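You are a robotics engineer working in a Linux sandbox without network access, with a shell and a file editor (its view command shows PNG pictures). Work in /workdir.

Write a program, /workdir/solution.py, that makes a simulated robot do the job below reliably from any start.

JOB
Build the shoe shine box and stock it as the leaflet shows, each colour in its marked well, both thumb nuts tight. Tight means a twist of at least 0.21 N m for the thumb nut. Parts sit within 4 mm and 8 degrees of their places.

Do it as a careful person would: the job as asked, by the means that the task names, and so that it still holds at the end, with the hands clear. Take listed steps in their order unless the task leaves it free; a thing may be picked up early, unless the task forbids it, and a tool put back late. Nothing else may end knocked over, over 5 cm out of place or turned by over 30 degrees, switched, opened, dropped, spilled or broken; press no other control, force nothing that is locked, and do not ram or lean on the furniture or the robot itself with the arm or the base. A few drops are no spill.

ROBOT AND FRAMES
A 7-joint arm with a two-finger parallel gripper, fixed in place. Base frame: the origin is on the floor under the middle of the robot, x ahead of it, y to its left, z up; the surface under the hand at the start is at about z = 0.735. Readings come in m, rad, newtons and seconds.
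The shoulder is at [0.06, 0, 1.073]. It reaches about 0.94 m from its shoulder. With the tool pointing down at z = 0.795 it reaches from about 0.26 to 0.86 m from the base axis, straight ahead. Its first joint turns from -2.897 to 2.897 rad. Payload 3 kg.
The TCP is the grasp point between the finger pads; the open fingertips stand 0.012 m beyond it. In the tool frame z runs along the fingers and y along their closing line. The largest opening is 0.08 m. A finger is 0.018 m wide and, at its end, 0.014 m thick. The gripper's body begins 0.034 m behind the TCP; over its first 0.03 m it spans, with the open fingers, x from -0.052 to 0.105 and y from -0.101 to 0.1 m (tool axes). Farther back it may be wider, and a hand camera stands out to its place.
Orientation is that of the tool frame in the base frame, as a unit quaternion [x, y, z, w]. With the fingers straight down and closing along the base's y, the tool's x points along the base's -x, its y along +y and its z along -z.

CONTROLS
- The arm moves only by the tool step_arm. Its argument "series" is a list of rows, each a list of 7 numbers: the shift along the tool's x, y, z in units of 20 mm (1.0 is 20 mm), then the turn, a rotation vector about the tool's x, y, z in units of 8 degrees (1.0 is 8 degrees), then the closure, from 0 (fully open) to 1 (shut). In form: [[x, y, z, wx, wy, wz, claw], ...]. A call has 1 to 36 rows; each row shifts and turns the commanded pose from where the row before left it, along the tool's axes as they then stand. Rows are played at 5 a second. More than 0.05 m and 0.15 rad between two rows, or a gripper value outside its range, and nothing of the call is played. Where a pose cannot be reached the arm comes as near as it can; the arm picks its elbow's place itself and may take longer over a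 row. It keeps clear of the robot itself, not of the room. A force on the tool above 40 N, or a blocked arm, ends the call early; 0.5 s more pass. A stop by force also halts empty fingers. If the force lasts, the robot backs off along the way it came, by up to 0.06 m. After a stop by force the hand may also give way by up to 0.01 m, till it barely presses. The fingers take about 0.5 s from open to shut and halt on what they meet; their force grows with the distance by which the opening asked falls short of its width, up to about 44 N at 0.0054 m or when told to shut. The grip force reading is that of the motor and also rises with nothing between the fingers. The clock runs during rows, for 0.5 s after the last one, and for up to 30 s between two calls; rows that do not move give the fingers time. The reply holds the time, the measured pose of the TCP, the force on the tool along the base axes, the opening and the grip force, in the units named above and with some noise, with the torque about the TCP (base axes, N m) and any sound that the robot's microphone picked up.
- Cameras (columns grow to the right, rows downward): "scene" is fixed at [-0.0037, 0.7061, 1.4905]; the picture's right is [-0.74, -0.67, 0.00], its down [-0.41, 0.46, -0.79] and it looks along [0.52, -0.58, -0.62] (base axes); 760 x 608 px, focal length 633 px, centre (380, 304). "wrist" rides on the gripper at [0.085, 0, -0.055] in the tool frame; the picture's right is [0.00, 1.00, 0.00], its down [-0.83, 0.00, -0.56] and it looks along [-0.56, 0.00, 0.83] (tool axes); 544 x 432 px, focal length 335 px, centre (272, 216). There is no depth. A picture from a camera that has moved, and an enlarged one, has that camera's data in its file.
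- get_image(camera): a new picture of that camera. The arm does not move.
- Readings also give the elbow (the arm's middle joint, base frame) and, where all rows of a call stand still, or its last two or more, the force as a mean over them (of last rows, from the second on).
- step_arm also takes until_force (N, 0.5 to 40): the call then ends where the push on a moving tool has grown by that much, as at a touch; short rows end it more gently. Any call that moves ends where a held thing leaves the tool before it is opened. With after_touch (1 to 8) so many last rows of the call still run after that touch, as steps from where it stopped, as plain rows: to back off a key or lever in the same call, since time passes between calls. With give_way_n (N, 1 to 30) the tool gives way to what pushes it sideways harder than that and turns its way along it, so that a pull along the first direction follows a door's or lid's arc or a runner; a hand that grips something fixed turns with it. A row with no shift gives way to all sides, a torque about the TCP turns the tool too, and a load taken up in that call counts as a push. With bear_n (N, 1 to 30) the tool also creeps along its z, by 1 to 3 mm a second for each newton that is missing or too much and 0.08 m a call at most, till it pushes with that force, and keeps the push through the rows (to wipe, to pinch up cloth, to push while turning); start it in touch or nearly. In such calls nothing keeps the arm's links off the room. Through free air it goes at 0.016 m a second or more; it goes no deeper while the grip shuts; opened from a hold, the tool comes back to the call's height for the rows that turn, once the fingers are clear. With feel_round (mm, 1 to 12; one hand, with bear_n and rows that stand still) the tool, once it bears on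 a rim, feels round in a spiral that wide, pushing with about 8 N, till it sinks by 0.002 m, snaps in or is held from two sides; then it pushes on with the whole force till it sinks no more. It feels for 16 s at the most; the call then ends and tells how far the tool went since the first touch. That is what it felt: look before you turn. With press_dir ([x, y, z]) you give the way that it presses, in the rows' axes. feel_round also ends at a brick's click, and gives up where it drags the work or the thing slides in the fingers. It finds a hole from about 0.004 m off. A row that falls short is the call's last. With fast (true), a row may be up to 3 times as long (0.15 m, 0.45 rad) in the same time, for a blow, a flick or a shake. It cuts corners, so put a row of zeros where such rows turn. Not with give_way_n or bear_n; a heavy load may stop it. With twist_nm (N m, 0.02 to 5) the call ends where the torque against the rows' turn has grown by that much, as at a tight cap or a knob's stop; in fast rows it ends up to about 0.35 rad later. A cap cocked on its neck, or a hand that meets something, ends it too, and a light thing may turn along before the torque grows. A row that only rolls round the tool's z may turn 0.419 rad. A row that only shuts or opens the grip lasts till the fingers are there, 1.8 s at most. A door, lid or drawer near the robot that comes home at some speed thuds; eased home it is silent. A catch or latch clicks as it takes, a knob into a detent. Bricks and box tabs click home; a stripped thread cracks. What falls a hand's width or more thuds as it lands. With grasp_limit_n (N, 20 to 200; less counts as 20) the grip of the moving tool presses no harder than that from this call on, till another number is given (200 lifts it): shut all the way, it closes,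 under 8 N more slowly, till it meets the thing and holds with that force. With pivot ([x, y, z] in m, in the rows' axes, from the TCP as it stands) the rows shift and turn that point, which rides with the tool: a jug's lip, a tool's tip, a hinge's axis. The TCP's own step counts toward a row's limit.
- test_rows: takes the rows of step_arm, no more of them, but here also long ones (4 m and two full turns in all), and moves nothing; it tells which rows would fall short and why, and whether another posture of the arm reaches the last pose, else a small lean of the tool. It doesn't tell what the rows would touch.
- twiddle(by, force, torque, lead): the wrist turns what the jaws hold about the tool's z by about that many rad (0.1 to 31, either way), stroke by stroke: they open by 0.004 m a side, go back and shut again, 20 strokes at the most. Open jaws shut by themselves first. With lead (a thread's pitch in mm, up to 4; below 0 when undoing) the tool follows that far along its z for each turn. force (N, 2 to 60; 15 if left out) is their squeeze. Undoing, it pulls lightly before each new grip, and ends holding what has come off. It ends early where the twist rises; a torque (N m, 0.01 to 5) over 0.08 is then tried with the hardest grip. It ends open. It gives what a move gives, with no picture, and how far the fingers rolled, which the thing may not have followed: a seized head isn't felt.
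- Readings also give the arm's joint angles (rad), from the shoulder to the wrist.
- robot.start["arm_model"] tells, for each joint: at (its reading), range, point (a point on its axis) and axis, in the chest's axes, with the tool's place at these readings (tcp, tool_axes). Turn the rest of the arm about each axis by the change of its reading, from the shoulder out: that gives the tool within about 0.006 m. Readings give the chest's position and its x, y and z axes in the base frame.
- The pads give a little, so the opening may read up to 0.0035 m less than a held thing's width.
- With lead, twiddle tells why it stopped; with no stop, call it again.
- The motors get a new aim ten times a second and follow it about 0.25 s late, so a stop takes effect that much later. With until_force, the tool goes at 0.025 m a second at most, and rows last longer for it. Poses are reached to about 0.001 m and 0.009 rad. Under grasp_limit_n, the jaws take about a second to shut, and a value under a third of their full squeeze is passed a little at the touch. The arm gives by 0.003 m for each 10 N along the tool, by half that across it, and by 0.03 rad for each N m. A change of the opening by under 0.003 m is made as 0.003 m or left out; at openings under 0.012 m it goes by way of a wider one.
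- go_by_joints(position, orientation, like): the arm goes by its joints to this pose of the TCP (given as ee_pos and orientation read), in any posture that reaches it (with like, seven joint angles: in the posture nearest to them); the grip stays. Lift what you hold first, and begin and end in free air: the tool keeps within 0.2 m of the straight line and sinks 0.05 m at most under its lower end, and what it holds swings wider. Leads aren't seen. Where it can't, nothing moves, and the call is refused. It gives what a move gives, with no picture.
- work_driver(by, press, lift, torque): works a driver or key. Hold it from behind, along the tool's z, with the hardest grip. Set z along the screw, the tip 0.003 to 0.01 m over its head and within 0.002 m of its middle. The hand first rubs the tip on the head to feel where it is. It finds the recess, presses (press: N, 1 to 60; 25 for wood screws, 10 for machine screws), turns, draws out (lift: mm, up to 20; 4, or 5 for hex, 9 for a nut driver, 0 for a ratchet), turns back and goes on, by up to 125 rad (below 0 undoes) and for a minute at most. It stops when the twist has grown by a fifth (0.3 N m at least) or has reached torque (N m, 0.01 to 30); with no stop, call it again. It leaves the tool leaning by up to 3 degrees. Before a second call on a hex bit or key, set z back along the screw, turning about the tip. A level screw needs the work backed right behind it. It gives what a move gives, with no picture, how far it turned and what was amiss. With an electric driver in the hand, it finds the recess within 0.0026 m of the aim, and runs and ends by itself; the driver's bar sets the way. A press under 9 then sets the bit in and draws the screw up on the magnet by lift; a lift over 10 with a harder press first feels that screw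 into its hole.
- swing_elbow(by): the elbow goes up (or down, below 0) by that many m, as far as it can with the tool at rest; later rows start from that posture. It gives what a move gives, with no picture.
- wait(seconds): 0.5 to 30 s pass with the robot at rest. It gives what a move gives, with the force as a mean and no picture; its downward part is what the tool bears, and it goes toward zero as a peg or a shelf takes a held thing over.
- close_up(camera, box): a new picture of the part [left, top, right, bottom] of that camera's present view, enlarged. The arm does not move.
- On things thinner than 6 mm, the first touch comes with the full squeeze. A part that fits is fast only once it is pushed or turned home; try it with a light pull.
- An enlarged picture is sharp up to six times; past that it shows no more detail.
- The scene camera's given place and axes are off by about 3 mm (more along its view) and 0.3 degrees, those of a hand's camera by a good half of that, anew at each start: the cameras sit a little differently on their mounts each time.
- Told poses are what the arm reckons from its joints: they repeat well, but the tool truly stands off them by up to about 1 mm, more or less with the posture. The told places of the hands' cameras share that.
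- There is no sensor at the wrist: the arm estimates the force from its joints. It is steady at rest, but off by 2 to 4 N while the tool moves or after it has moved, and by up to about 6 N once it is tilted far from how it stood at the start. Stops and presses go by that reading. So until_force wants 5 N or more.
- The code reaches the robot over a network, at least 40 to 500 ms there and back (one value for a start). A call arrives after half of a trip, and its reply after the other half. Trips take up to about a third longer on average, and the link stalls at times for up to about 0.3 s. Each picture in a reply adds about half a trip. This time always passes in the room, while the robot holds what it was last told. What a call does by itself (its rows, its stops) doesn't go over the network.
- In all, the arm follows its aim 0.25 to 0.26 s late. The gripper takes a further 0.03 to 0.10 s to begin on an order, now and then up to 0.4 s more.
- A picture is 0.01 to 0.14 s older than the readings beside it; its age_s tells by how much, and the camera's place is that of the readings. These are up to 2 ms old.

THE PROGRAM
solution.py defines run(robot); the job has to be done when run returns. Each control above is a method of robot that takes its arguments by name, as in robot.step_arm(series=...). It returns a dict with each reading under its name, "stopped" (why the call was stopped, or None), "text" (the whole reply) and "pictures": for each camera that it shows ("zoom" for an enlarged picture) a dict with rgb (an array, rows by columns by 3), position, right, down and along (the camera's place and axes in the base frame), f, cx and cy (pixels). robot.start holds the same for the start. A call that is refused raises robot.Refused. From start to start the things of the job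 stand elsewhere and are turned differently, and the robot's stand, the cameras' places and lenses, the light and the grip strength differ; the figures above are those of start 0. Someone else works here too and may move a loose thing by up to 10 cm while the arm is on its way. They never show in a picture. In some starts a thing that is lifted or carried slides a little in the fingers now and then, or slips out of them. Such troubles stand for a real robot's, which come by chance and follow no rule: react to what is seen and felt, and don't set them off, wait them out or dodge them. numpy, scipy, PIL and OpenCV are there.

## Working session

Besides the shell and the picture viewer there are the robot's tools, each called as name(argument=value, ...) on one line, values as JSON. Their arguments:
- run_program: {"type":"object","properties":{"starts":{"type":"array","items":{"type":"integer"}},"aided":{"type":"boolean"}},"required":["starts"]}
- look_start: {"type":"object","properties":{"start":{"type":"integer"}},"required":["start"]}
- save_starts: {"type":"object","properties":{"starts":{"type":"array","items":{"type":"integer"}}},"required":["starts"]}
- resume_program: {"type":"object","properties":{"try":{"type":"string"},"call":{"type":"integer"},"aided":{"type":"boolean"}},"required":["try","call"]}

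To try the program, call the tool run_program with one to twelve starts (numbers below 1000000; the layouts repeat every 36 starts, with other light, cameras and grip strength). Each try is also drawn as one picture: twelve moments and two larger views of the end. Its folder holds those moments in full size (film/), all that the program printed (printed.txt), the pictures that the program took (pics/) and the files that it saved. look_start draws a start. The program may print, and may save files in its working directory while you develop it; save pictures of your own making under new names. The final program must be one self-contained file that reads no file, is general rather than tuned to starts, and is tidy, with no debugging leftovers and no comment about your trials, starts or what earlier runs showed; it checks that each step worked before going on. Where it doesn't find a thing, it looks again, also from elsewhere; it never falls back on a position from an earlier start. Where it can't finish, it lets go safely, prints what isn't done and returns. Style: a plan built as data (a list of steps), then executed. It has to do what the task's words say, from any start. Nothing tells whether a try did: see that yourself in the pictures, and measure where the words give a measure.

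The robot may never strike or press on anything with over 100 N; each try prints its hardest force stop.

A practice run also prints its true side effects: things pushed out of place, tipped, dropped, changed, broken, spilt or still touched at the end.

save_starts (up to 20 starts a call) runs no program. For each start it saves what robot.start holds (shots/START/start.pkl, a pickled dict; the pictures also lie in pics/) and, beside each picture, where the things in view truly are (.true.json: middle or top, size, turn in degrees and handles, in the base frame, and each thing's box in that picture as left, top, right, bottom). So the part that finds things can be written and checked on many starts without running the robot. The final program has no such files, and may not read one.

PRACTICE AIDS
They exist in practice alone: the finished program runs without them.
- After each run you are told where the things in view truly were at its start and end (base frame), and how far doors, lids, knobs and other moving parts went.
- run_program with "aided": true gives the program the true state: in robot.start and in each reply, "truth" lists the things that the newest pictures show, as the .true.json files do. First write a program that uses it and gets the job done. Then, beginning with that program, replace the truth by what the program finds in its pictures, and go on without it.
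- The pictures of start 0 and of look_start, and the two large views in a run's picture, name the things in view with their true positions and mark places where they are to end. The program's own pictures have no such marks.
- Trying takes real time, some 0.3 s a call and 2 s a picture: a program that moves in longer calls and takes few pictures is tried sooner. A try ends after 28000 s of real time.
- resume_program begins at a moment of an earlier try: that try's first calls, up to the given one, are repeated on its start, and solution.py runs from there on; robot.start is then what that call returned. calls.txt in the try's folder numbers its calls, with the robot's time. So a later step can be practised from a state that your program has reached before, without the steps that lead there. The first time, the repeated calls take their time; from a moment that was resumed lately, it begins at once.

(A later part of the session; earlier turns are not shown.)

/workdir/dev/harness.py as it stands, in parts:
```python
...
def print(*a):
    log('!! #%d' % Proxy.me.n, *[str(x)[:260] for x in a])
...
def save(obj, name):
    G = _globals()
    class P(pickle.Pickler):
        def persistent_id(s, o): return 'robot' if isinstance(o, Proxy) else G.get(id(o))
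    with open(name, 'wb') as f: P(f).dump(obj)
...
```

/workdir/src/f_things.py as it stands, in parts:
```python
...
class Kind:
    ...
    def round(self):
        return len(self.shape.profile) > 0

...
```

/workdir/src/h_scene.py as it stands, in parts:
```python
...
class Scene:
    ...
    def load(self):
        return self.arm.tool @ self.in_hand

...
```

run_program(starts=[260,261,262,263,264,265,266])

```text
start 260: the program ran to its end; ended at 1626 s after 878 calls; force stops 0; side effects: none; picture: runs/082_start260/film.png
truly, at the start (base frame, m): shine box base middle [0.365, 0.465, 0.818], turned -45.0 degrees; green end panel middle [0.031, 0.714, 0.805], turned 44.0 degrees; red side panel middle [0.198, 0.656, 0.769], turned 44.0 degrees; green end panel middle [0.144, 0.824, 0.805], turned 44.0 degrees; red side panel middle [0.229, 0.623, 0.769], turned 44.0 degrees; yellow divider middle [0.17, 0.684, 0.769], turned 44.0 degrees; foot rest middle [0.128, 0.727, 0.762], turned 44.0 degrees; black polish tin middle [0.627, 0.06, 0.751], turned 158.0 degrees; black dauber middle [0.81, 0.261, 0.787], turned 100.0 degrees; brown polish tin middle [0.513, 0.153, 0.753], turned 174.0 degrees; brown dauber middle [0.752, 0.212, 0.787], turned -15.0 degrees; cream polish tin middle [0.565, 0.23, 0.753], turned 136.0 degrees; cream dauber middle [0.525, 0.34, 0.779], turned -101.0 degrees; blue bottle middle [0.481, 0.263, 0.789], turned -172.0 degrees; white bottle middle [0.742, 0.342, 0.789], turned 79.0 degrees; thumb nut middle [0.583, 0.401, 0.744], turned -45.0 degrees
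truly, at the end (base frame, m): shine box base middle [0.363, 0.464, 0.818], turned -46.0 degrees; green end panel middle [0.464, 0.36, 0.811], turned 45.0 degrees; red side panel middle [0.311, 0.414, 0.775], turned -46.0 degrees; green end panel middle [0.262, 0.567, 0.811], turned -136.0 degrees; red side panel middle [0.414, 0.515, 0.775], turned 134.0 degrees; yellow divider middle [0.363, 0.464, 0.775], turned 44.0 degrees; foot rest middle [0.362, 0.464, 0.883], turned -46.0 degrees; black polish tin middle [0.364, 0.412, 0.773], turned -114.0 degrees; black dauber middle [0.306, 0.461, 0.793], turned 174.0 degrees; brown polish tin middle [0.415, 0.463, 0.773], turned -70.0 degrees; brown dauber middle [0.337, 0.491, 0.793], turned 105.0 degrees; cream polish tin middle [0.424, 0.402, 0.773], turned -135.0 degrees; cream dauber middle [0.367, 0.52, 0.793], turned -102.0 degrees; blue bottle middle [0.277, 0.504, 0.795], turned -158.0 degrees; white bottle middle [0.326, 0.551, 0.795], turned 63.0 degrees; thumb nut middle [0.278, 0.551, 0.894], turned 57.0 degrees
a tin into its well: the brown tin is not where it was
The box is built and stocked, and both nuts are tight.

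start 261: the program ran to its end; ended at 1366 s after 752 calls; force stops 0; side effects: none; picture: runs/082_start261/film.png
truly, at the start (base frame, m): shine box base middle [0.448, 0.391, 0.818], turned -54.0 degrees; green end panel middle [0.112, 0.674, 0.805], turned 41.0 degrees; red side panel middle [0.275, 0.606, 0.769], turned 41.0 degrees; green end panel middle [0.232, 0.778, 0.805], turned 41.0 degrees; red side panel middle [0.304, 0.572, 0.769], turned 41.0 degrees; yellow divider middle [0.249, 0.637, 0.769], turned 41.0 degrees; foot rest middle [0.21, 0.682, 0.762], turned 41.0 degrees; black polish tin middle [0.66, -0.012, 0.753], turned -82.0 degrees; black dauber middle [0.874, 0.232, 0.779], turned -168.0 degrees; brown polish tin middle [0.552, 0.148, 0.753], turned -45.0 degrees; brown dauber middle [0.782, 0.201, 0.787], turned 50.0 degrees; cream polish tin middle [0.591, 0.233, 0.753], turned -131.0 degrees; cream dauber middle [0.579, 0.039, 0.779], turned 140.0 degrees; blue bottle middle [0.712, 0.327, 0.789], turned -48.0 degrees; white bottle middle [0.853, 0.17, 0.789], turned 37.0 degrees; thumb nut middle [0.602, 0.105, 0.751], turned 127.0 degrees
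truly, at the end (base frame, m): shine box base middle [0.447, 0.392, 0.818], turned -54.0 degrees; green end panel middle [0.532, 0.274, 0.811], turned 36.0 degrees; red side panel middle [0.388, 0.35, 0.775], turned -54.0 degrees; green end panel middle [0.363, 0.51, 0.811], turned -144.0 degrees; red side panel middle [0.505, 0.434, 0.775], turned 126.0 degrees; yellow divider middle [0.447, 0.392, 0.775], turned 36.0 degrees; foot rest middle [0.447, 0.393, 0.883], turned -54.0 degrees; black polish tin middle [0.44, 0.342, 0.773], turned -62.0 degrees; black dauber middle [0.391, 0.398, 0.793], turned -117.0 degrees; brown polish tin middle [0.498, 0.382, 0.773], turned 21.0 degrees; brown dauber middle [0.425, 0.423, 0.793], turned 160.0 degrees; cream polish tin middle [0.499, 0.321, 0.773], turned 9.0 degrees; cream dauber middle [0.458, 0.448, 0.793], turned 145.0 degrees; blue bottle middle [0.368, 0.444, 0.795], turned -43.0 degrees; white bottle middle [0.423, 0.483, 0.795], turned 148.0 degrees; thumb nut middle [0.376, 0.491, 0.894], turned 170.0 degrees
The box is built and stocked, and both nuts are tight.

start 262: the program ran to its end; ended at 1654 s after 768 calls; force stops 0; side effects: none; picture: runs/082_start262/film.png
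truly, at the start (base frame, m): shine box base middle [0.45, 0.392, 0.818], turned -42.0 degrees; green end panel middle [0.059, 0.616, 0.805], turned 44.0 degrees; red side panel middle [0.226, 0.559, 0.769], turned 44.0 degrees; green end panel middle [0.171, 0.727, 0.805], turned 44.0 degrees; red side panel middle [0.257, 0.526, 0.769], turned 44.0 degrees; yellow divider middle [0.198, 0.587, 0.769], turned 44.0 degrees; foot rest middle [0.156, 0.63, 0.762], turned 44.0 degrees; black polish tin middle [0.594, -0.034, 0.753], turned 104.0 degrees; black dauber middle [0.564, 0.209, 0.787], turned -99.0 degrees; brown polish tin middle [0.458, 0.09, 0.751], turned 132.0 degrees; brown dauber middle [0.747, 0.152, 0.787], turned 160.0 degrees; cream polish tin middle [0.804, 0.182, 0.753], turned -173.0 degrees; cream dauber middle [0.643, 0.287, 0.787], turned 130.0 degrees; blue bottle middle [0.767, 0.09, 0.789], turned 141.0 degrees; white bottle middle [0.671, 0.053, 0.789], turned 146.0 degrees; thumb nut middle [0.699, 0.335, 0.744], turned 168.0 degrees
truly, at the end (base frame, m): shine box base middle [0.449, 0.391, 0.818], turned -41.0 degrees; green end panel middle [0.34, 0.487, 0.811], turned 49.0 degrees; red side panel middle [0.401, 0.337, 0.775], turned -41.0 degrees; green end panel middle [0.558, 0.295, 0.811], turned -131.0 degrees; red side panel middle [0.497, 0.445, 0.775], turned 139.0 degrees; yellow divider middle [0.449, 0.39, 0.775], turned 49.0 degrees; foot rest middle [0.45, 0.391, 0.883], turned -42.0 degrees; black polish tin middle [0.454, 0.339, 0.773], turned -98.0 degrees; black dauber middle [0.393, 0.385, 0.793], turned -65.0 degrees; brown polish tin middle [0.502, 0.393, 0.773], turned 148.0 degrees; brown dauber middle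 [0.421, 0.416, 0.793], turned -76.0 degrees; cream polish tin middle [0.515, 0.334, 0.773], turned -154.0 degrees; blue bottle middle [0.362, 0.423, 0.795], turned 100.0 degrees; white bottle middle [0.406, 0.475, 0.795], turned 165.0 degrees; thumb nut middle [0.358, 0.472, 0.894], turned 169.0 degrees; thumb nut middle [0.541, 0.31, 0.894], turned 114.0 degrees
The box is built and stocked, and both nuts are tight.

start 263: the program ran to its end; ended at 1528 s after 854 calls; force stops 0; side effects: none; picture: runs/082_start263/film.png
truly, at the start (base frame, m): shine box base middle [0.579, 0.075, 0.818], turned -84.0 degrees; green end panel middle [0.454, 0.494, 0.805], turned 0.0 degrees; red side panel middle [0.533, 0.336, 0.769], turned 0.0 degrees; green end panel middle [0.612, 0.494, 0.805], turned 0.0 degrees; red side panel middle [0.533, 0.291, 0.769], turned 0.0 degrees; yellow divider middle [0.533, 0.376, 0.769], turned 0.0 degrees; foot rest middle [0.533, 0.436, 0.762], turned 0.0 degrees; black polish tin middle [0.436, -0.4, 0.751], turned 25.0 degrees; black dauber middle [0.458, -0.264, 0.787], turned 67.0 degrees; brown polish tin middle [0.412, -0.201, 0.753], turned -25.0 degrees; brown dauber middle [0.588, -0.432, 0.748], turned -170.0 degrees; cream polish tin middle [0.488, -0.178, 0.753], turned 177.0 degrees; cream dauber middle [0.682, -0.381, 0.787], turned -109.0 degrees; blue bottle middle [0.587, -0.142, 0.789], turned -97.0 degrees; white bottle middle [0.543, -0.406, 0.781], turned 35.0 degrees; thumb nut middle [0.556, -0.229, 0.751], turned 141.0 degrees
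truly, at the end (base frame, m): shine box base middle [0.58, 0.074, 0.818], turned -84.0 degrees; green end panel middle [0.564, 0.219, 0.811], turned 6.0 degrees; red side panel middle [0.508, 0.067, 0.775], turned -84.0 degrees; green end panel middle [0.594, -0.07, 0.811], turned -174.0 degrees; red side panel middle [0.651, 0.082, 0.775], turned 96.0 degrees; yellow divider middle [0.58, 0.074, 0.775], turned 6.0 degrees; foot rest middle [0.58, 0.074, 0.883], turned -84.0 degrees; black polish tin middle [0.548, 0.033, 0.773], turned 137.0 degrees; black dauber middle [0.533, 0.107, 0.793], turned 147.0 degrees; brown polish tin middle [0.619, 0.04, 0.773], turned 11.0 degrees; brown dauber middle [0.576, 0.111, 0.793], turned 131.0 degrees; cream polish tin middle [0.589, -0.013, 0.773], turned -147.0 degrees; blue bottle middle [0.537, 0.159, 0.795], turned -151.0 degrees; white bottle middle [0.604, 0.165, 0.795], turned 56.0 degrees; thumb nut middle [0.567, 0.195, 0.894], turned -173.0 degrees; thumb nut middle [0.592, -0.047, 0.894], turned -116.0 degrees
a dauber into its well: the brown dauber is not where it was
The box is built and stocked, and both nuts are tight.

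start 264: the program ran to its end; ended at 1630 s after 878 calls; force stops 0; side effects: none; picture: runs/082_start264/film.png
truly, at the start (base frame, m): shine box base middle [0.405, 0.427, 0.818], turned -46.0 degrees; green end panel middle [0.044, 0.682, 0.805], turned 43.0 degrees; red side panel middle [0.21, 0.621, 0.769], turned 43.0 degrees; green end panel middle [0.159, 0.791, 0.805], turned 43.0 degrees; red side panel middle [0.241, 0.589, 0.769], turned 43.0 degrees; yellow divider middle [0.183, 0.65, 0.769], turned 43.0 degrees; foot rest middle [0.142, 0.694, 0.762], turned 43.0 degrees; black polish tin middle [0.649, 0.051, 0.753], turned 104.0 degrees; black dauber middle [0.52, 0.029, 0.779], turned 175.0 degrees; brown polish tin middle [0.461, 0.157, 0.753], turned -2.0 degrees; brown dauber middle [0.64, 0.126, 0.787], turned 10.0 degrees; cream polish tin middle [0.804, 0.205, 0.753], turned 61.0 degrees; cream dauber middle [0.757, 0.147, 0.787], turned -113.0 degrees; blue bottle middle [0.539, 0.332, 0.764], turned 55.0 degrees; white bottle middle [0.634, 0.343, 0.789], turned 76.0 degrees; thumb nut middle [0.686, 0.26, 0.751], turned -36.0 degrees
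truly, at the end (base frame, m): shine box base middle [0.405, 0.424, 0.818], turned -46.0 degrees; green end panel middle [0.305, 0.529, 0.811], turned 44.0 degrees; red side panel middle [0.354, 0.374, 0.775], turned -46.0 degrees; green end panel middle [0.506, 0.32, 0.811], turned -136.0 degrees; red side panel middle [0.458, 0.474, 0.775], turned 134.0 degrees; yellow divider middle [0.406, 0.424, 0.775], turned -136.0 degrees; foot rest middle [0.406, 0.424, 0.883], turned -46.0 degrees; black polish tin middle [0.407, 0.372, 0.773], turned 178.0 degrees; black dauber middle [0.348, 0.422, 0.793], turned -112.0 degrees; brown polish tin middle [0.458, 0.421, 0.773], turned 27.0 degrees; brown dauber middle [0.379, 0.452, 0.793], turned 128.0 degrees; cream polish tin middle [0.467, 0.36, 0.773], turned 119.0 degrees; cream dauber middle [0.409, 0.481, 0.793], turned -114.0 degrees; blue bottle middle [0.319, 0.465, 0.795], turned 71.0 degrees; white bottle middle [0.369, 0.512, 0.795], turned 60.0 degrees; thumb nut middle [0.321, 0.512, 0.894], turned 38.0 degrees
an end panel into its slots: the green end panel has left the fingers
a thumb nut onto its stud: the yellow thumb nut has left the fingers
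a thumb nut onto its stud: the yellow thumb nut is not where it was
The box is built and stocked, and both nuts are tight.

start 265: the program ran to its end; ended at 1947 s after 873 calls; force stops 0; side effects: none; picture: runs/082_start265/film.png
truly, at the start (base frame, m): shine box base middle [0.527, 0.388, 0.818], turned -46.0 degrees; green end panel middle [0.118, 0.605, 0.805], turned 47.0 degrees; red side panel middle [0.287, 0.554, 0.769], turned 47.0 degrees; green end panel middle [0.226, 0.72, 0.805], turned 47.0 degrees; red side panel middle [0.36, 0.491, 0.742], turned -133.0 degrees; yellow divider middle [0.258, 0.581, 0.769], turned 47.0 degrees; foot rest middle [0.214, 0.622, 0.762], turned 47.0 degrees; black polish tin middle [0.839, 0.062, 0.751], turned -34.0 degrees; black dauber middle [0.882, 0.175, 0.787], turned -161.0 degrees; brown polish tin middle [0.527, 0.092, 0.751], turned 11.0 degrees; brown dauber middle [0.817, 0.335, 0.746], turned 134.0 degrees; cream polish tin middle [0.631, 0.028, 0.753], turned 32.0 degrees; cream dauber middle [0.601, 0.184, 0.787], turned -154.0 degrees; blue bottle middle [0.657, 0.207, 0.789], turned -62.0 degrees; white bottle middle [0.817, 0.202, 0.789], turned -126.0 degrees; thumb nut middle [0.626, 0.108, 0.751], turned 42.0 degrees
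truly, at the end (base frame, m): shine box base middle [0.526, 0.389, 0.818], turned -46.0 degrees; green end panel middle [0.425, 0.493, 0.811], turned 44.0 degrees; red side panel middle [0.578, 0.439, 0.775], turned 134.0 degrees; green end panel middle [0.626, 0.283, 0.811], turned -136.0 degrees; red side panel middle [0.473, 0.339, 0.775], turned -46.0 degrees; yellow divider middle [0.526, 0.389, 0.775], turned 44.0 degrees; foot rest middle [0.525, 0.389, 0.883], turned -46.0 degrees; black polish tin middle [0.527, 0.337, 0.773], turned -5.0 degrees; black dauber middle [0.469, 0.387, 0.793], turned -102.0 degrees; brown polish tin middle [0.577, 0.386, 0.773], turned 43.0 degrees; brown dauber middle [0.499, 0.416, 0.793], turned 172.0 degrees; cream polish tin middle [0.586, 0.324, 0.773], turned 122.0 degrees; blue bottle middle [0.441, 0.429, 0.795], turned -108.0 degrees; white bottle middle [0.49, 0.476, 0.795], turned 143.0 degrees; thumb nut middle [0.441, 0.477, 0.894], turned 76.0 degrees; thumb nut middle [0.61, 0.301, 0.894], turned 36.0 degrees
The box is built and stocked, and both nuts are tight.

start 266: the program ran to its end; ended at 3043 s after 1587 calls; force stops 0; side effects: shine dauber brown on the floor; picture: runs/082_start266/film.png
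truly, at the start (base frame, m): shine box base middle [0.485, 0.307, 0.818], turned -46.0 degrees; green end panel middle [0.128, 0.555, 0.805], turned 41.0 degrees; red side panel middle [0.292, 0.489, 0.769], turned 41.0 degrees; green end panel middle [0.247, 0.66, 0.805], turned 41.0 degrees; red side panel middle [0.322, 0.455, 0.769], turned 41.0 degrees; yellow divider middle [0.266, 0.519, 0.769], turned 41.0 degrees; foot rest middle [0.226, 0.564, 0.762], turned 41.0 degrees; black polish tin middle [0.763, -0.078, 0.752], turned 113.0 degrees; black dauber middle [0.782, 0.037, 0.787], turned -73.0 degrees; brown polish tin middle [0.761, 0.197, 0.753], turned -69.0 degrees; brown dauber middle [0.899, 0.086, 0.787], turned -19.0 degrees; cream polish tin middle [0.643, -0.014, 0.753], turned -45.0 degrees; cream dauber middle [0.687, -0.142, 0.779], turned -8.0 degrees; blue bottle middle [0.62, 0.201, 0.762], turned -16.0 degrees; white bottle middle [0.783, 0.127, 0.789], turned 179.0 degrees; thumb nut middle [0.581, 0.098, 0.751], turned -2.0 degrees
truly, at the end (base frame, m): shine box base middle [0.463, 0.327, 0.818], turned -45.0 degrees; green end panel middle [0.128, 0.556, 0.805], turned 41.0 degrees; red side panel middle [0.292, 0.489, 0.769], turned 41.0 degrees; green end panel middle [0.246, 0.66, 0.805], turned 41.0 degrees; red side panel middle [0.322, 0.456, 0.769], turned 41.0 degrees; yellow divider middle [0.265, 0.519, 0.769], turned 41.0 degrees; foot rest middle [0.226, 0.564, 0.762], turned 41.0 degrees; black polish tin middle [0.465, 0.276, 0.773], turned 178.0 degrees; black dauber middle [0.785, 0.028, 0.787], turned -74.0 degrees; brown polish tin middle [0.515, 0.326, 0.773], turned -83.0 degrees; brown dauber middle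 [1.244, -0.235, 0.011], turned 47.0 degrees; cream polish tin middle [0.525, 0.266, 0.773], turned 45.0 degrees; cream dauber middle [0.687, -0.142, 0.779], turned -8.0 degrees; blue bottle middle [0.377, 0.366, 0.795], turned 102.0 degrees; white bottle middle [0.424, 0.413, 0.795], turned -162.0 degrees; thumb nut middle [0.579, 0.099, 0.748], turned 3.0 degrees
a bottle into its well: the white bottle has left the fingers
a bottle into its well: the blue bottle has left the fingers
a bottle into its well: the base was not where it had been
a dauber into its well: the brown dauber is nowhere to be seen
a dauber into its well: the brown dauber is nowhere to be seen
a dauber into its well: the brown dauber is nowhere to be seen
a dauber into its well: the brown dauber is nowhere to be seen
a dauber into its well: the brown dauber is nowhere to be seen
a dauber into its well: the brown dauber is nowhere to be seen
a dauber into its well: the brown dauber is nowhere to be seen
a dauber into its well: the brown dauber is nowhere to be seen
a dauber into its well: the brown dauber is nowhere to be seen
a dauber into its well: the brown dauber is nowhere to be seen
a dauber into its well: the brown dauber is nowhere to be seen
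a dauber into its well: the brown dauber is nowhere to be seen
Not done: a dauber into its well; a dauber into its well; a dauber into its well; checking the stock; the far side panel, cleats inward; the near side panel, cleats inward; the divider between the cleats; an end panel into its slots; an end panel into its slots; checking the walls; the foot rest onto the studs; a thumb nut onto its stud; a thumb nut tight; a thumb nut onto its stud; a thumb nut tight; the first nut still tight; the hand clear
```

```bash
cd /workdir; ls runs/082_start266; ls runs/082_start266/pics | wc -l; head -c 600 runs/082_start266/calls.txt; cat runs/082_start266/printed.txt | head -5
```

```text
calls.txt
film
film.png
pics
printed.txt
solution.py
992
1 2.1 s step_arm
2 3.9 s go_by_joints
3 5.5 s wait
4 5.9 s get_image
5 8.6 s go_by_joints
6 10.0 s wait
7 10.4 s get_image
8 13.2 s go_by_joints
9 15.6 s go_by_joints
10 17.0 s wait
11 17.5 s get_image
12 24.5 s go_by_joints
13 25.9 s wait
14 26.4 s get_image
15 28.8 s go_by_joints
16 30.2 s wait
17 30.6 s get_image
18 34.0 s go_by_joints
19 35.4 s wait
20 35.9 s get_image
21 39.5 s go_by_joints
22 41.0 s wait
23 41.5 s get_image
24 44.3 s go_by_joints
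25 45.8 s wait
26 46.2 s get_image
27 48.2 s go_by_joints
28 49.7 s wait
29 50.2 s get_image
30 53.6 s go_by_joints
31 55.0 s wait
32 55.4 s gea bottle into its well: the white bottle has left the fingers
a bottle into its well: the blue bottle has left the fingers
a bottle into its well: the base was not where it had been
a dauber into its well: the brown dauber is nowhere to be seen
a dauber into its well: the brown dauber is nowhere to be seen
```

View /workdir/runs/082_start266/film.png

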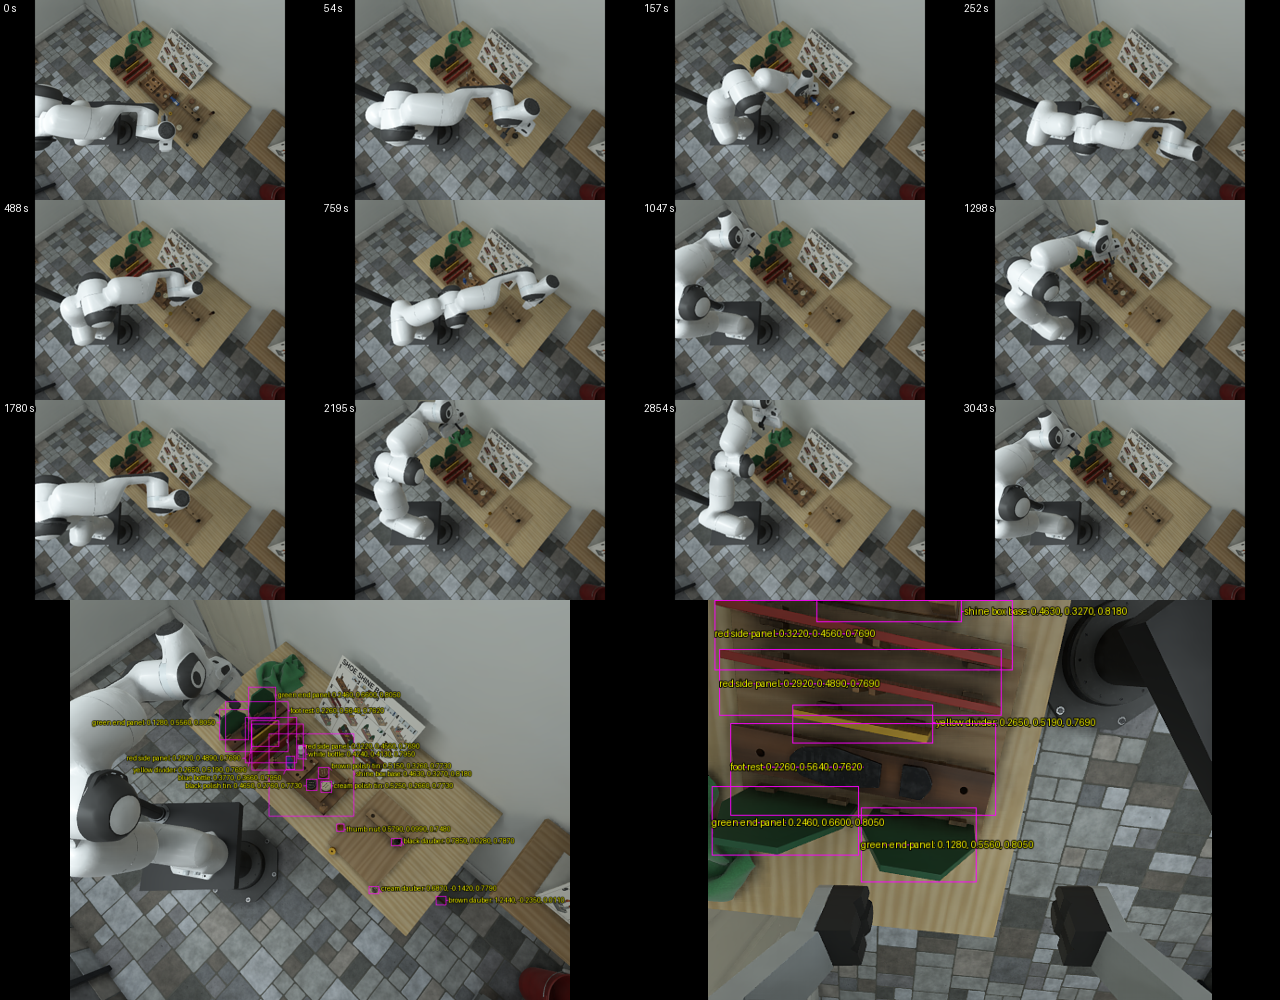

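```bash
cd /workdir; ls runs/082_start266/pics | grep png | head -80 | tr '\n' ' '; echo; ls runs/082_start266/film; python3 - <<'E'
import glob,json
from PIL import Image, ImageDraw
fs=sorted(glob.glob('runs/082_start266/pics/*wrist*.png'))
print(len(fs), fs[:3])
fs=fs[:70]
W,H=218,173
im=Image.new('RGB',(W*10,H*7))
for i,f in enumerate(fs):
    t=Image.open(f).convert('RGB').resize((W,H)); ImageDraw.Draw(t).text((3,3),f.split('/')[-1][:8],fill='yellow'); im.paste(t,((i%10)*W,(i//10)*H))
im.save('/tmp/m266.png')
E
```

```text
000_scene.png 000_wrist.png 005_wrist.png 008_wrist.png 013_wrist.png 017_wrist.png 021_wrist.png 025_wrist.png 029_wrist.png 032_wrist.png 036_wrist.png 040_wrist.png 044_wrist.png 048_wrist.png 052_wrist.png 056_wrist.png 060_wrist.png 064_zoom.png 068_zoom.png 071_zoom.png 076_zoom.png 079_zoom.png 085_wrist.png 090_wrist.png 091_wrist.png 093_wrist.png 1002_wrist.png 1005_wrist.png 1008_wrist.png 1011_wrist.png 1014_wrist.png 1017_wrist.png 1020_wrist.png 1023_wrist.png 1026_wrist.png 1033_wrist.png 1037_wrist.png 103_wrist.png 1040_wrist.png 1043_zoom.png 1046_zoom.png 1049_zoom.png 1052_wrist.png 1055_wrist.png 1058_wrist.png 1061_wrist.png 1064_wrist.png 1067_wrist.png 106_zoom.png 1070_wrist.png 1073_wrist.png 1076_wrist.png 1079_wrist.png 1082_wrist.png 1085_wrist.png 1089_wrist.png 1092_wrist.png 1095_wrist.png 1098_wrist.png 1101_wrist.png 1104_wrist.png 1107_wrist.png 110_zoom.png 1110_wrist.png 1113_wrist.png 1116_wrist.png 1119_wrist.png 1122_wrist.png 1129_wrist.png 1132_wrist.png 1135_wrist.png 1138_wrist.png 1141_wrist.png 1144_wrist.png 1148_wrist.png 114_zoom.png 1151_wrist.png 1154_wrist.png 1157_wrist.png 1160_wrist.png 
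00_0s.png
01_54s.png
02_157s.png
03_252s.png
04_488s.png
05_759s.png
06_1047s.png
07_1298s.png
08_1780s.png
09_2195s.png
10_2854s.png
11_3043s.png
388 ['runs/082_start266/pics/000_wrist.png', 'runs/082_start266/pics/005_wrist.png', 'runs/082_start266/pics/008_wrist.png']
```

View /tmp/m266.png

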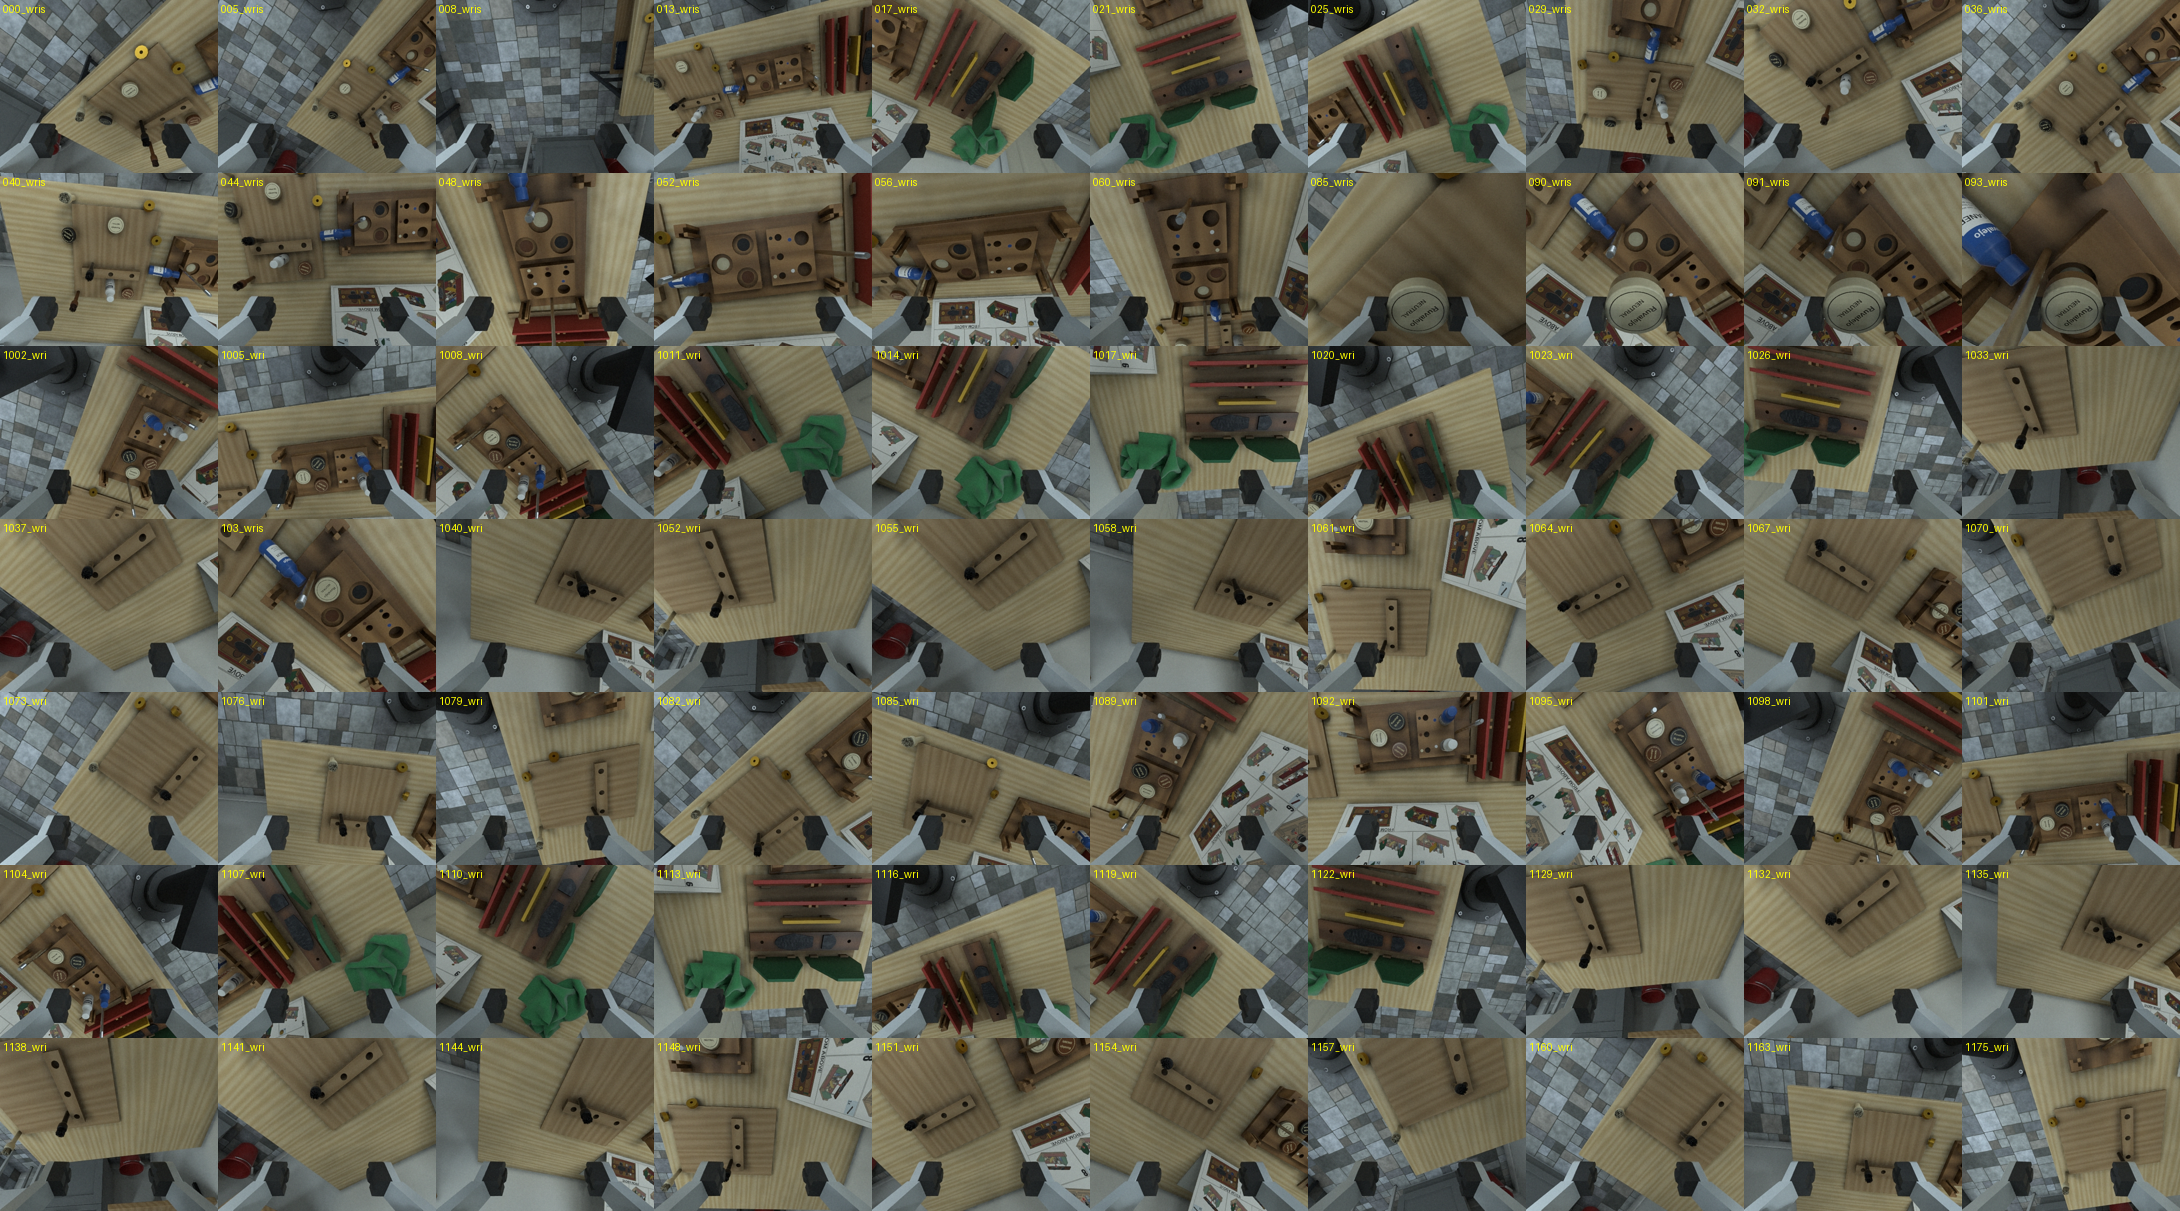

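```bash
cd /workdir; python3 - <<'E'
import glob,json
from PIL import Image, ImageDraw
fs=sorted(glob.glob('runs/082_start266/pics/*wrist*.png'), key=lambda f:int(f.split('/')[-1].split('_')[0]))
fs=[f for f in fs if 103<int(f.split('/')[-1].split('_')[0])<400][:60]
W,H=200,159
im=Image.new('RGB',(W*10,H*6))
for i,f in enumerate(fs):
    t=Image.open(f).convert('RGB').resize((W,H)); ImageDraw.Draw(t).text((3,3),f.split('/')[-1][:8],fill='yellow'); im.paste(t,((i%10)*W,(i//10)*H))
im.save('/tmp/m266.png')
E
```

```text
(no output)
```

View /tmp/m266.png

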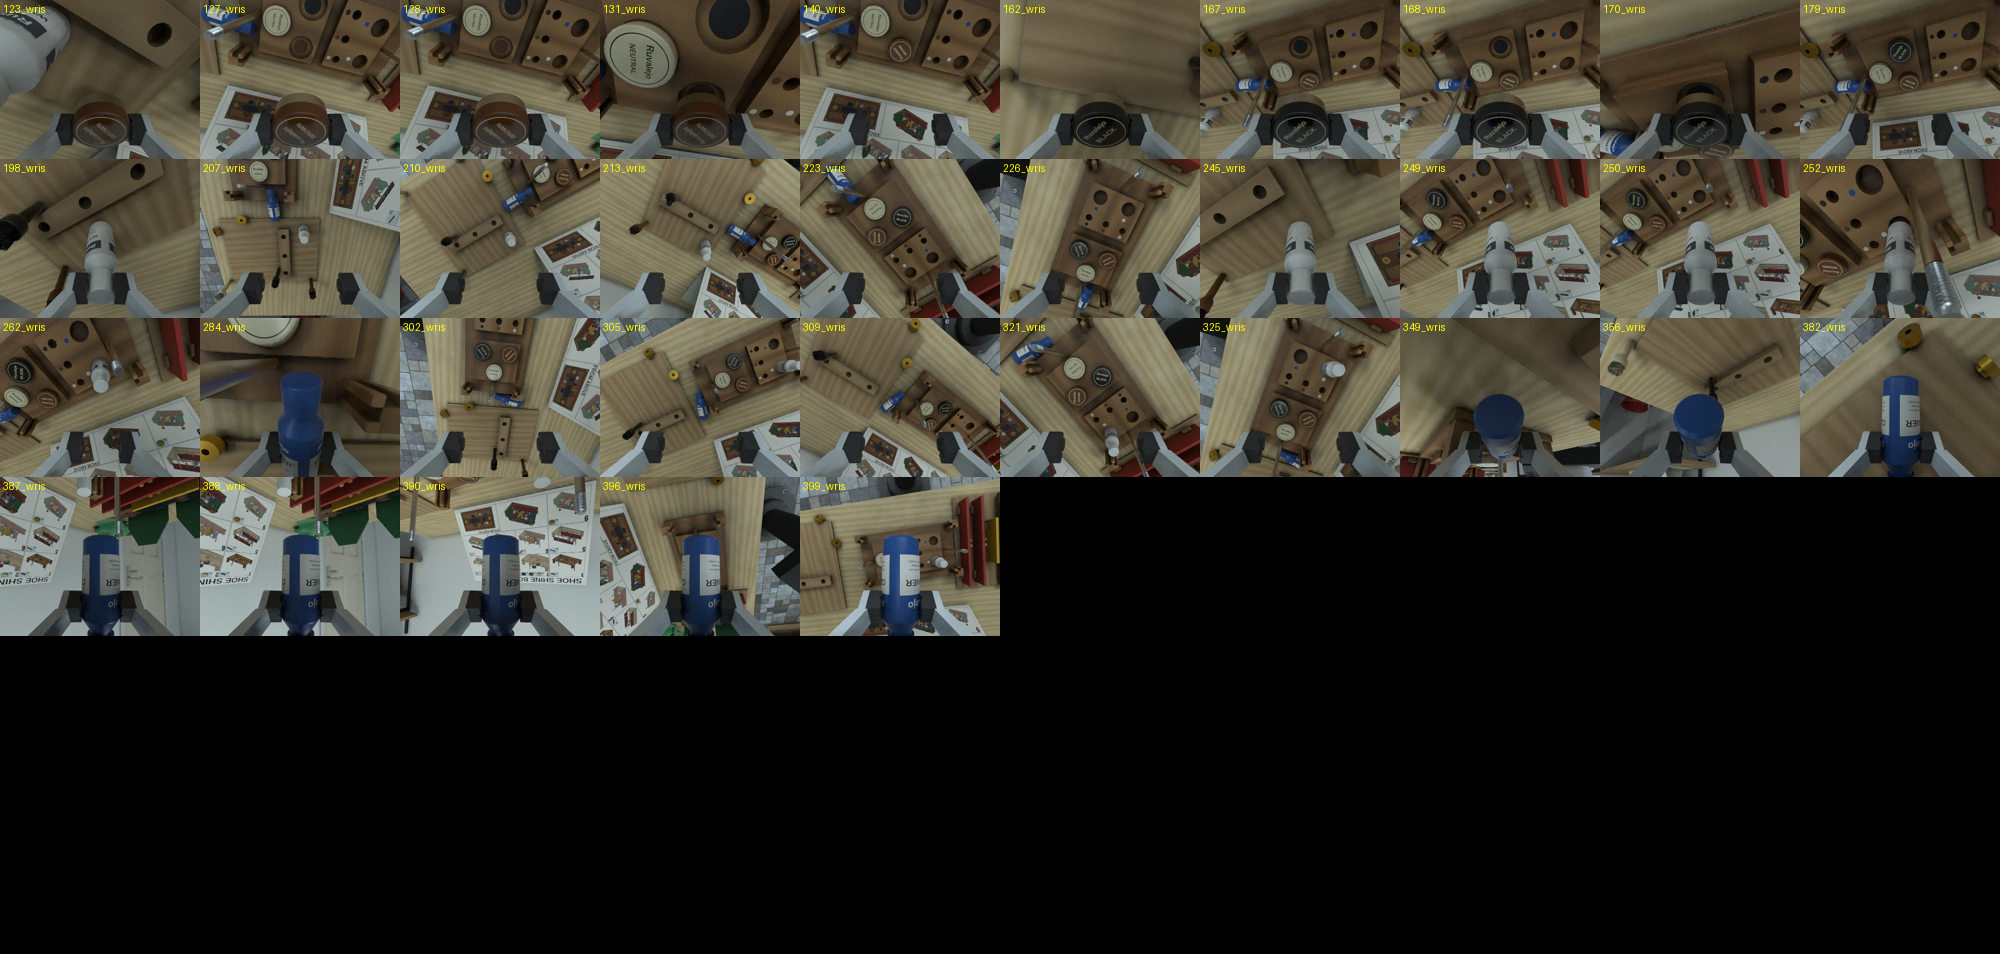

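```bash
cd /workdir; sed -n '318,385p' runs/082_start266/calls.txt | tr '\n' ';'; python3 - <<'E'
import glob,json
from PIL import Image, ImageDraw
n=lambda f:int(f.split('/')[-1].split('_')[0])
fs=sorted(glob.glob('runs/082_start266/pics/*.png'), key=n)
fs=[f for f in fs if 300<n(f)<470][:40]
W,H=250,199
im=Image.new('RGB',(W*8,H*5))
for i,f in enumerate(fs):
    t=Image.open(f).convert('RGB').resize((W,H)); ImageDraw.Draw(t).text((3,3),f.split('/')[-1][:8],fill='yellow'); im.paste(t,((i%8)*W,(i//8)*H))
    j=json.load(open(f[:-3]+'json'))
    print(n(f), [round(v,3) for v in j['position']], [round(v,2) for v in j['along']])
im.save('/tmp/m266.png')
E
```

```text
318 629.9 s go_by_joints;319 631.3 s wait;320 631.8 s close_up;321 634.3 s go_by_joints;322 635.8 s wait;323 636.3 s close_up;324 638.9 s go_by_joints;325 640.3 s wait;326 640.8 s close_up;327 644.1 s step_arm;328 646.8 s go_by_joints;329 648.2 s wait;330 648.6 s close_up;331 651.7 s step_arm;332 652.2 s close_up;333 655.5 s step_arm;334 657.3 s step_arm;335 659.6 s step_arm;336 661.0 s wait;337 661.5 s get_image;338 664.8 s step_arm;339 667.6 s go_by_joints;340 670.3 s go_by_joints;341 671.7 s wait;342 672.1 s get_image;343 672.9 s get_image;344 677.1 s step_arm;345 677.5 s get_image;346 686.1 s step_arm;347 689.3 s go_by_joints;348 690.7 s wait;349 691.1 s get_image;350 694.9 s go_by_joints;351 696.3 s wait;352 696.8 s get_image;353 699.9 s go_by_joints;354 701.4 s wait;355 701.8 s get_image;356 705.5 s go_by_joints;357 707.0 s wait;358 707.5 s get_image;359 713.3 s wait;360 713.8 s get_image;361 720.8 s go_by_joints;362 722.2 s wait;363 722.7 s get_image;364 723.4 s get_image;365 727.2 s step_arm;366 727.7 s get_image;367 730.9 s step_arm;368 733.9 s step_arm;369 734.3 s get_image;370 736.4 s step_arm;371 739.4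 s step_arm;372 741.1 s step_arm;373 743.0 s step_arm;374 744.6 s step_arm;375 747.6 s step_arm;376 750.0 s step_arm;377 751.5 s wait;378 752.0 s get_image;379 755.9 s go_by_joints;380 759.2 s go_by_joints;381 760.6 s wait;382 761.0 s close_up;383 765.0 s go_by_joints;384 766.5 s wait;385 767.0 s close_up;302 [0.507, 0.299, 1.128] [0.29, -0.25, -0.93]
305 [0.541, 0.172, 1.148] [0.2, 0.07, -0.98]
309 [0.594, 0.051, 1.127] [0.07, 0.37, -0.93]
312 [0.554, 0.28, 1.03] [0.31, -0.22, -0.93]
315 [0.484, 0.155, 0.997] [0.54, 0.2, -0.82]
318 [0.617, 0.103, 1.03] [0.1, 0.36, -0.93]
321 [0.493, 0.228, 1.051] [-0.03, 0.26, -0.97]
325 [0.413, 0.339, 1.052] [0.24, -0.1, -0.97]
328 [0.554, 0.279, 1.03] [0.31, -0.21, -0.93]
331 [0.483, 0.154, 0.997] [0.54, 0.2, -0.82]
334 [0.617, 0.103, 1.03] [0.1, 0.36, -0.93]
339 [0.758, 0.204, 0.963] [-0.8, 0.14, -0.59]
349 [0.757, 0.203, 0.814] [-0.8, 0.14, -0.59]
356 [0.544, -0.002, 0.974] [0.82, 0.0, -0.57]
364 [0.592, 0.09, 1.037] [0.22, -0.31, -0.93]
367 [0.442, -0.001, 0.971] [0.71, -0.01, -0.71]
370 [0.589, -0.097, 1.038] [0.22, 0.31, -0.93]
375 [0.636, -0.002, 1.037] [-0.11, -0.0, -0.99]
377 [0.635, -0.002, 0.896] [-0.11, -0.0, -0.99]
382 [0.635, -0.002, 0.891] [-0.11, -0.0, -0.99]
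387 [0.398, 0.244, 0.949] [0.02, 0.99, -0.1]
388 [0.398, 0.244, 0.949] [0.02, 0.99, -0.1]
390 [0.303, 0.312, 0.95] [0.94, 0.34, -0.1]
396 [0.609, 0.134, 1.125] [-0.29, 0.41, -0.86]
399 [0.455, 0.285, 1.181] [0.07, 0.05, -1.0]
402 [0.288, 0.165, 1.106] [0.46, 0.34, -0.82]
405 [0.363, 0.48, 1.125] [0.29, -0.41, -0.87]
407 [0.362, 0.48, 1.125] [0.29, -0.41, -0.87]
411 [0.378, 0.263, 0.951] [0.0, 0.99, -0.11]
412 [0.378, 0.263, 0.951] [0.0, 0.99, -0.11]
414 [0.288, 0.316, 0.95] [0.87, 0.49, -0.11]
417 [0.377, 0.261, 0.802] [-0.0, 1.0, -0.09]
426 [0.377, 0.202, 0.948] [0.0, 1.0, -0.09]
431 [0.777, 0.207, 1.034] [0.41, -0.4, -0.82]
434 [0.803, -0.057, 1.034] [0.33, 0.48, -0.82]
437 [0.744, 0.304, 1.053] [0.39, -0.54, -0.74]
440 [0.688, 0.065, 1.095] [0.53, 0.05, -0.85]
443 [0.79, -0.16, 1.052] [0.28, 0.61, -0.74]
446 [0.701, 0.124, 1.059] [0.29, -0.32, -0.9]
449 [0.707, -0.073, 1.06] [0.26, 0.33, -0.9]
```

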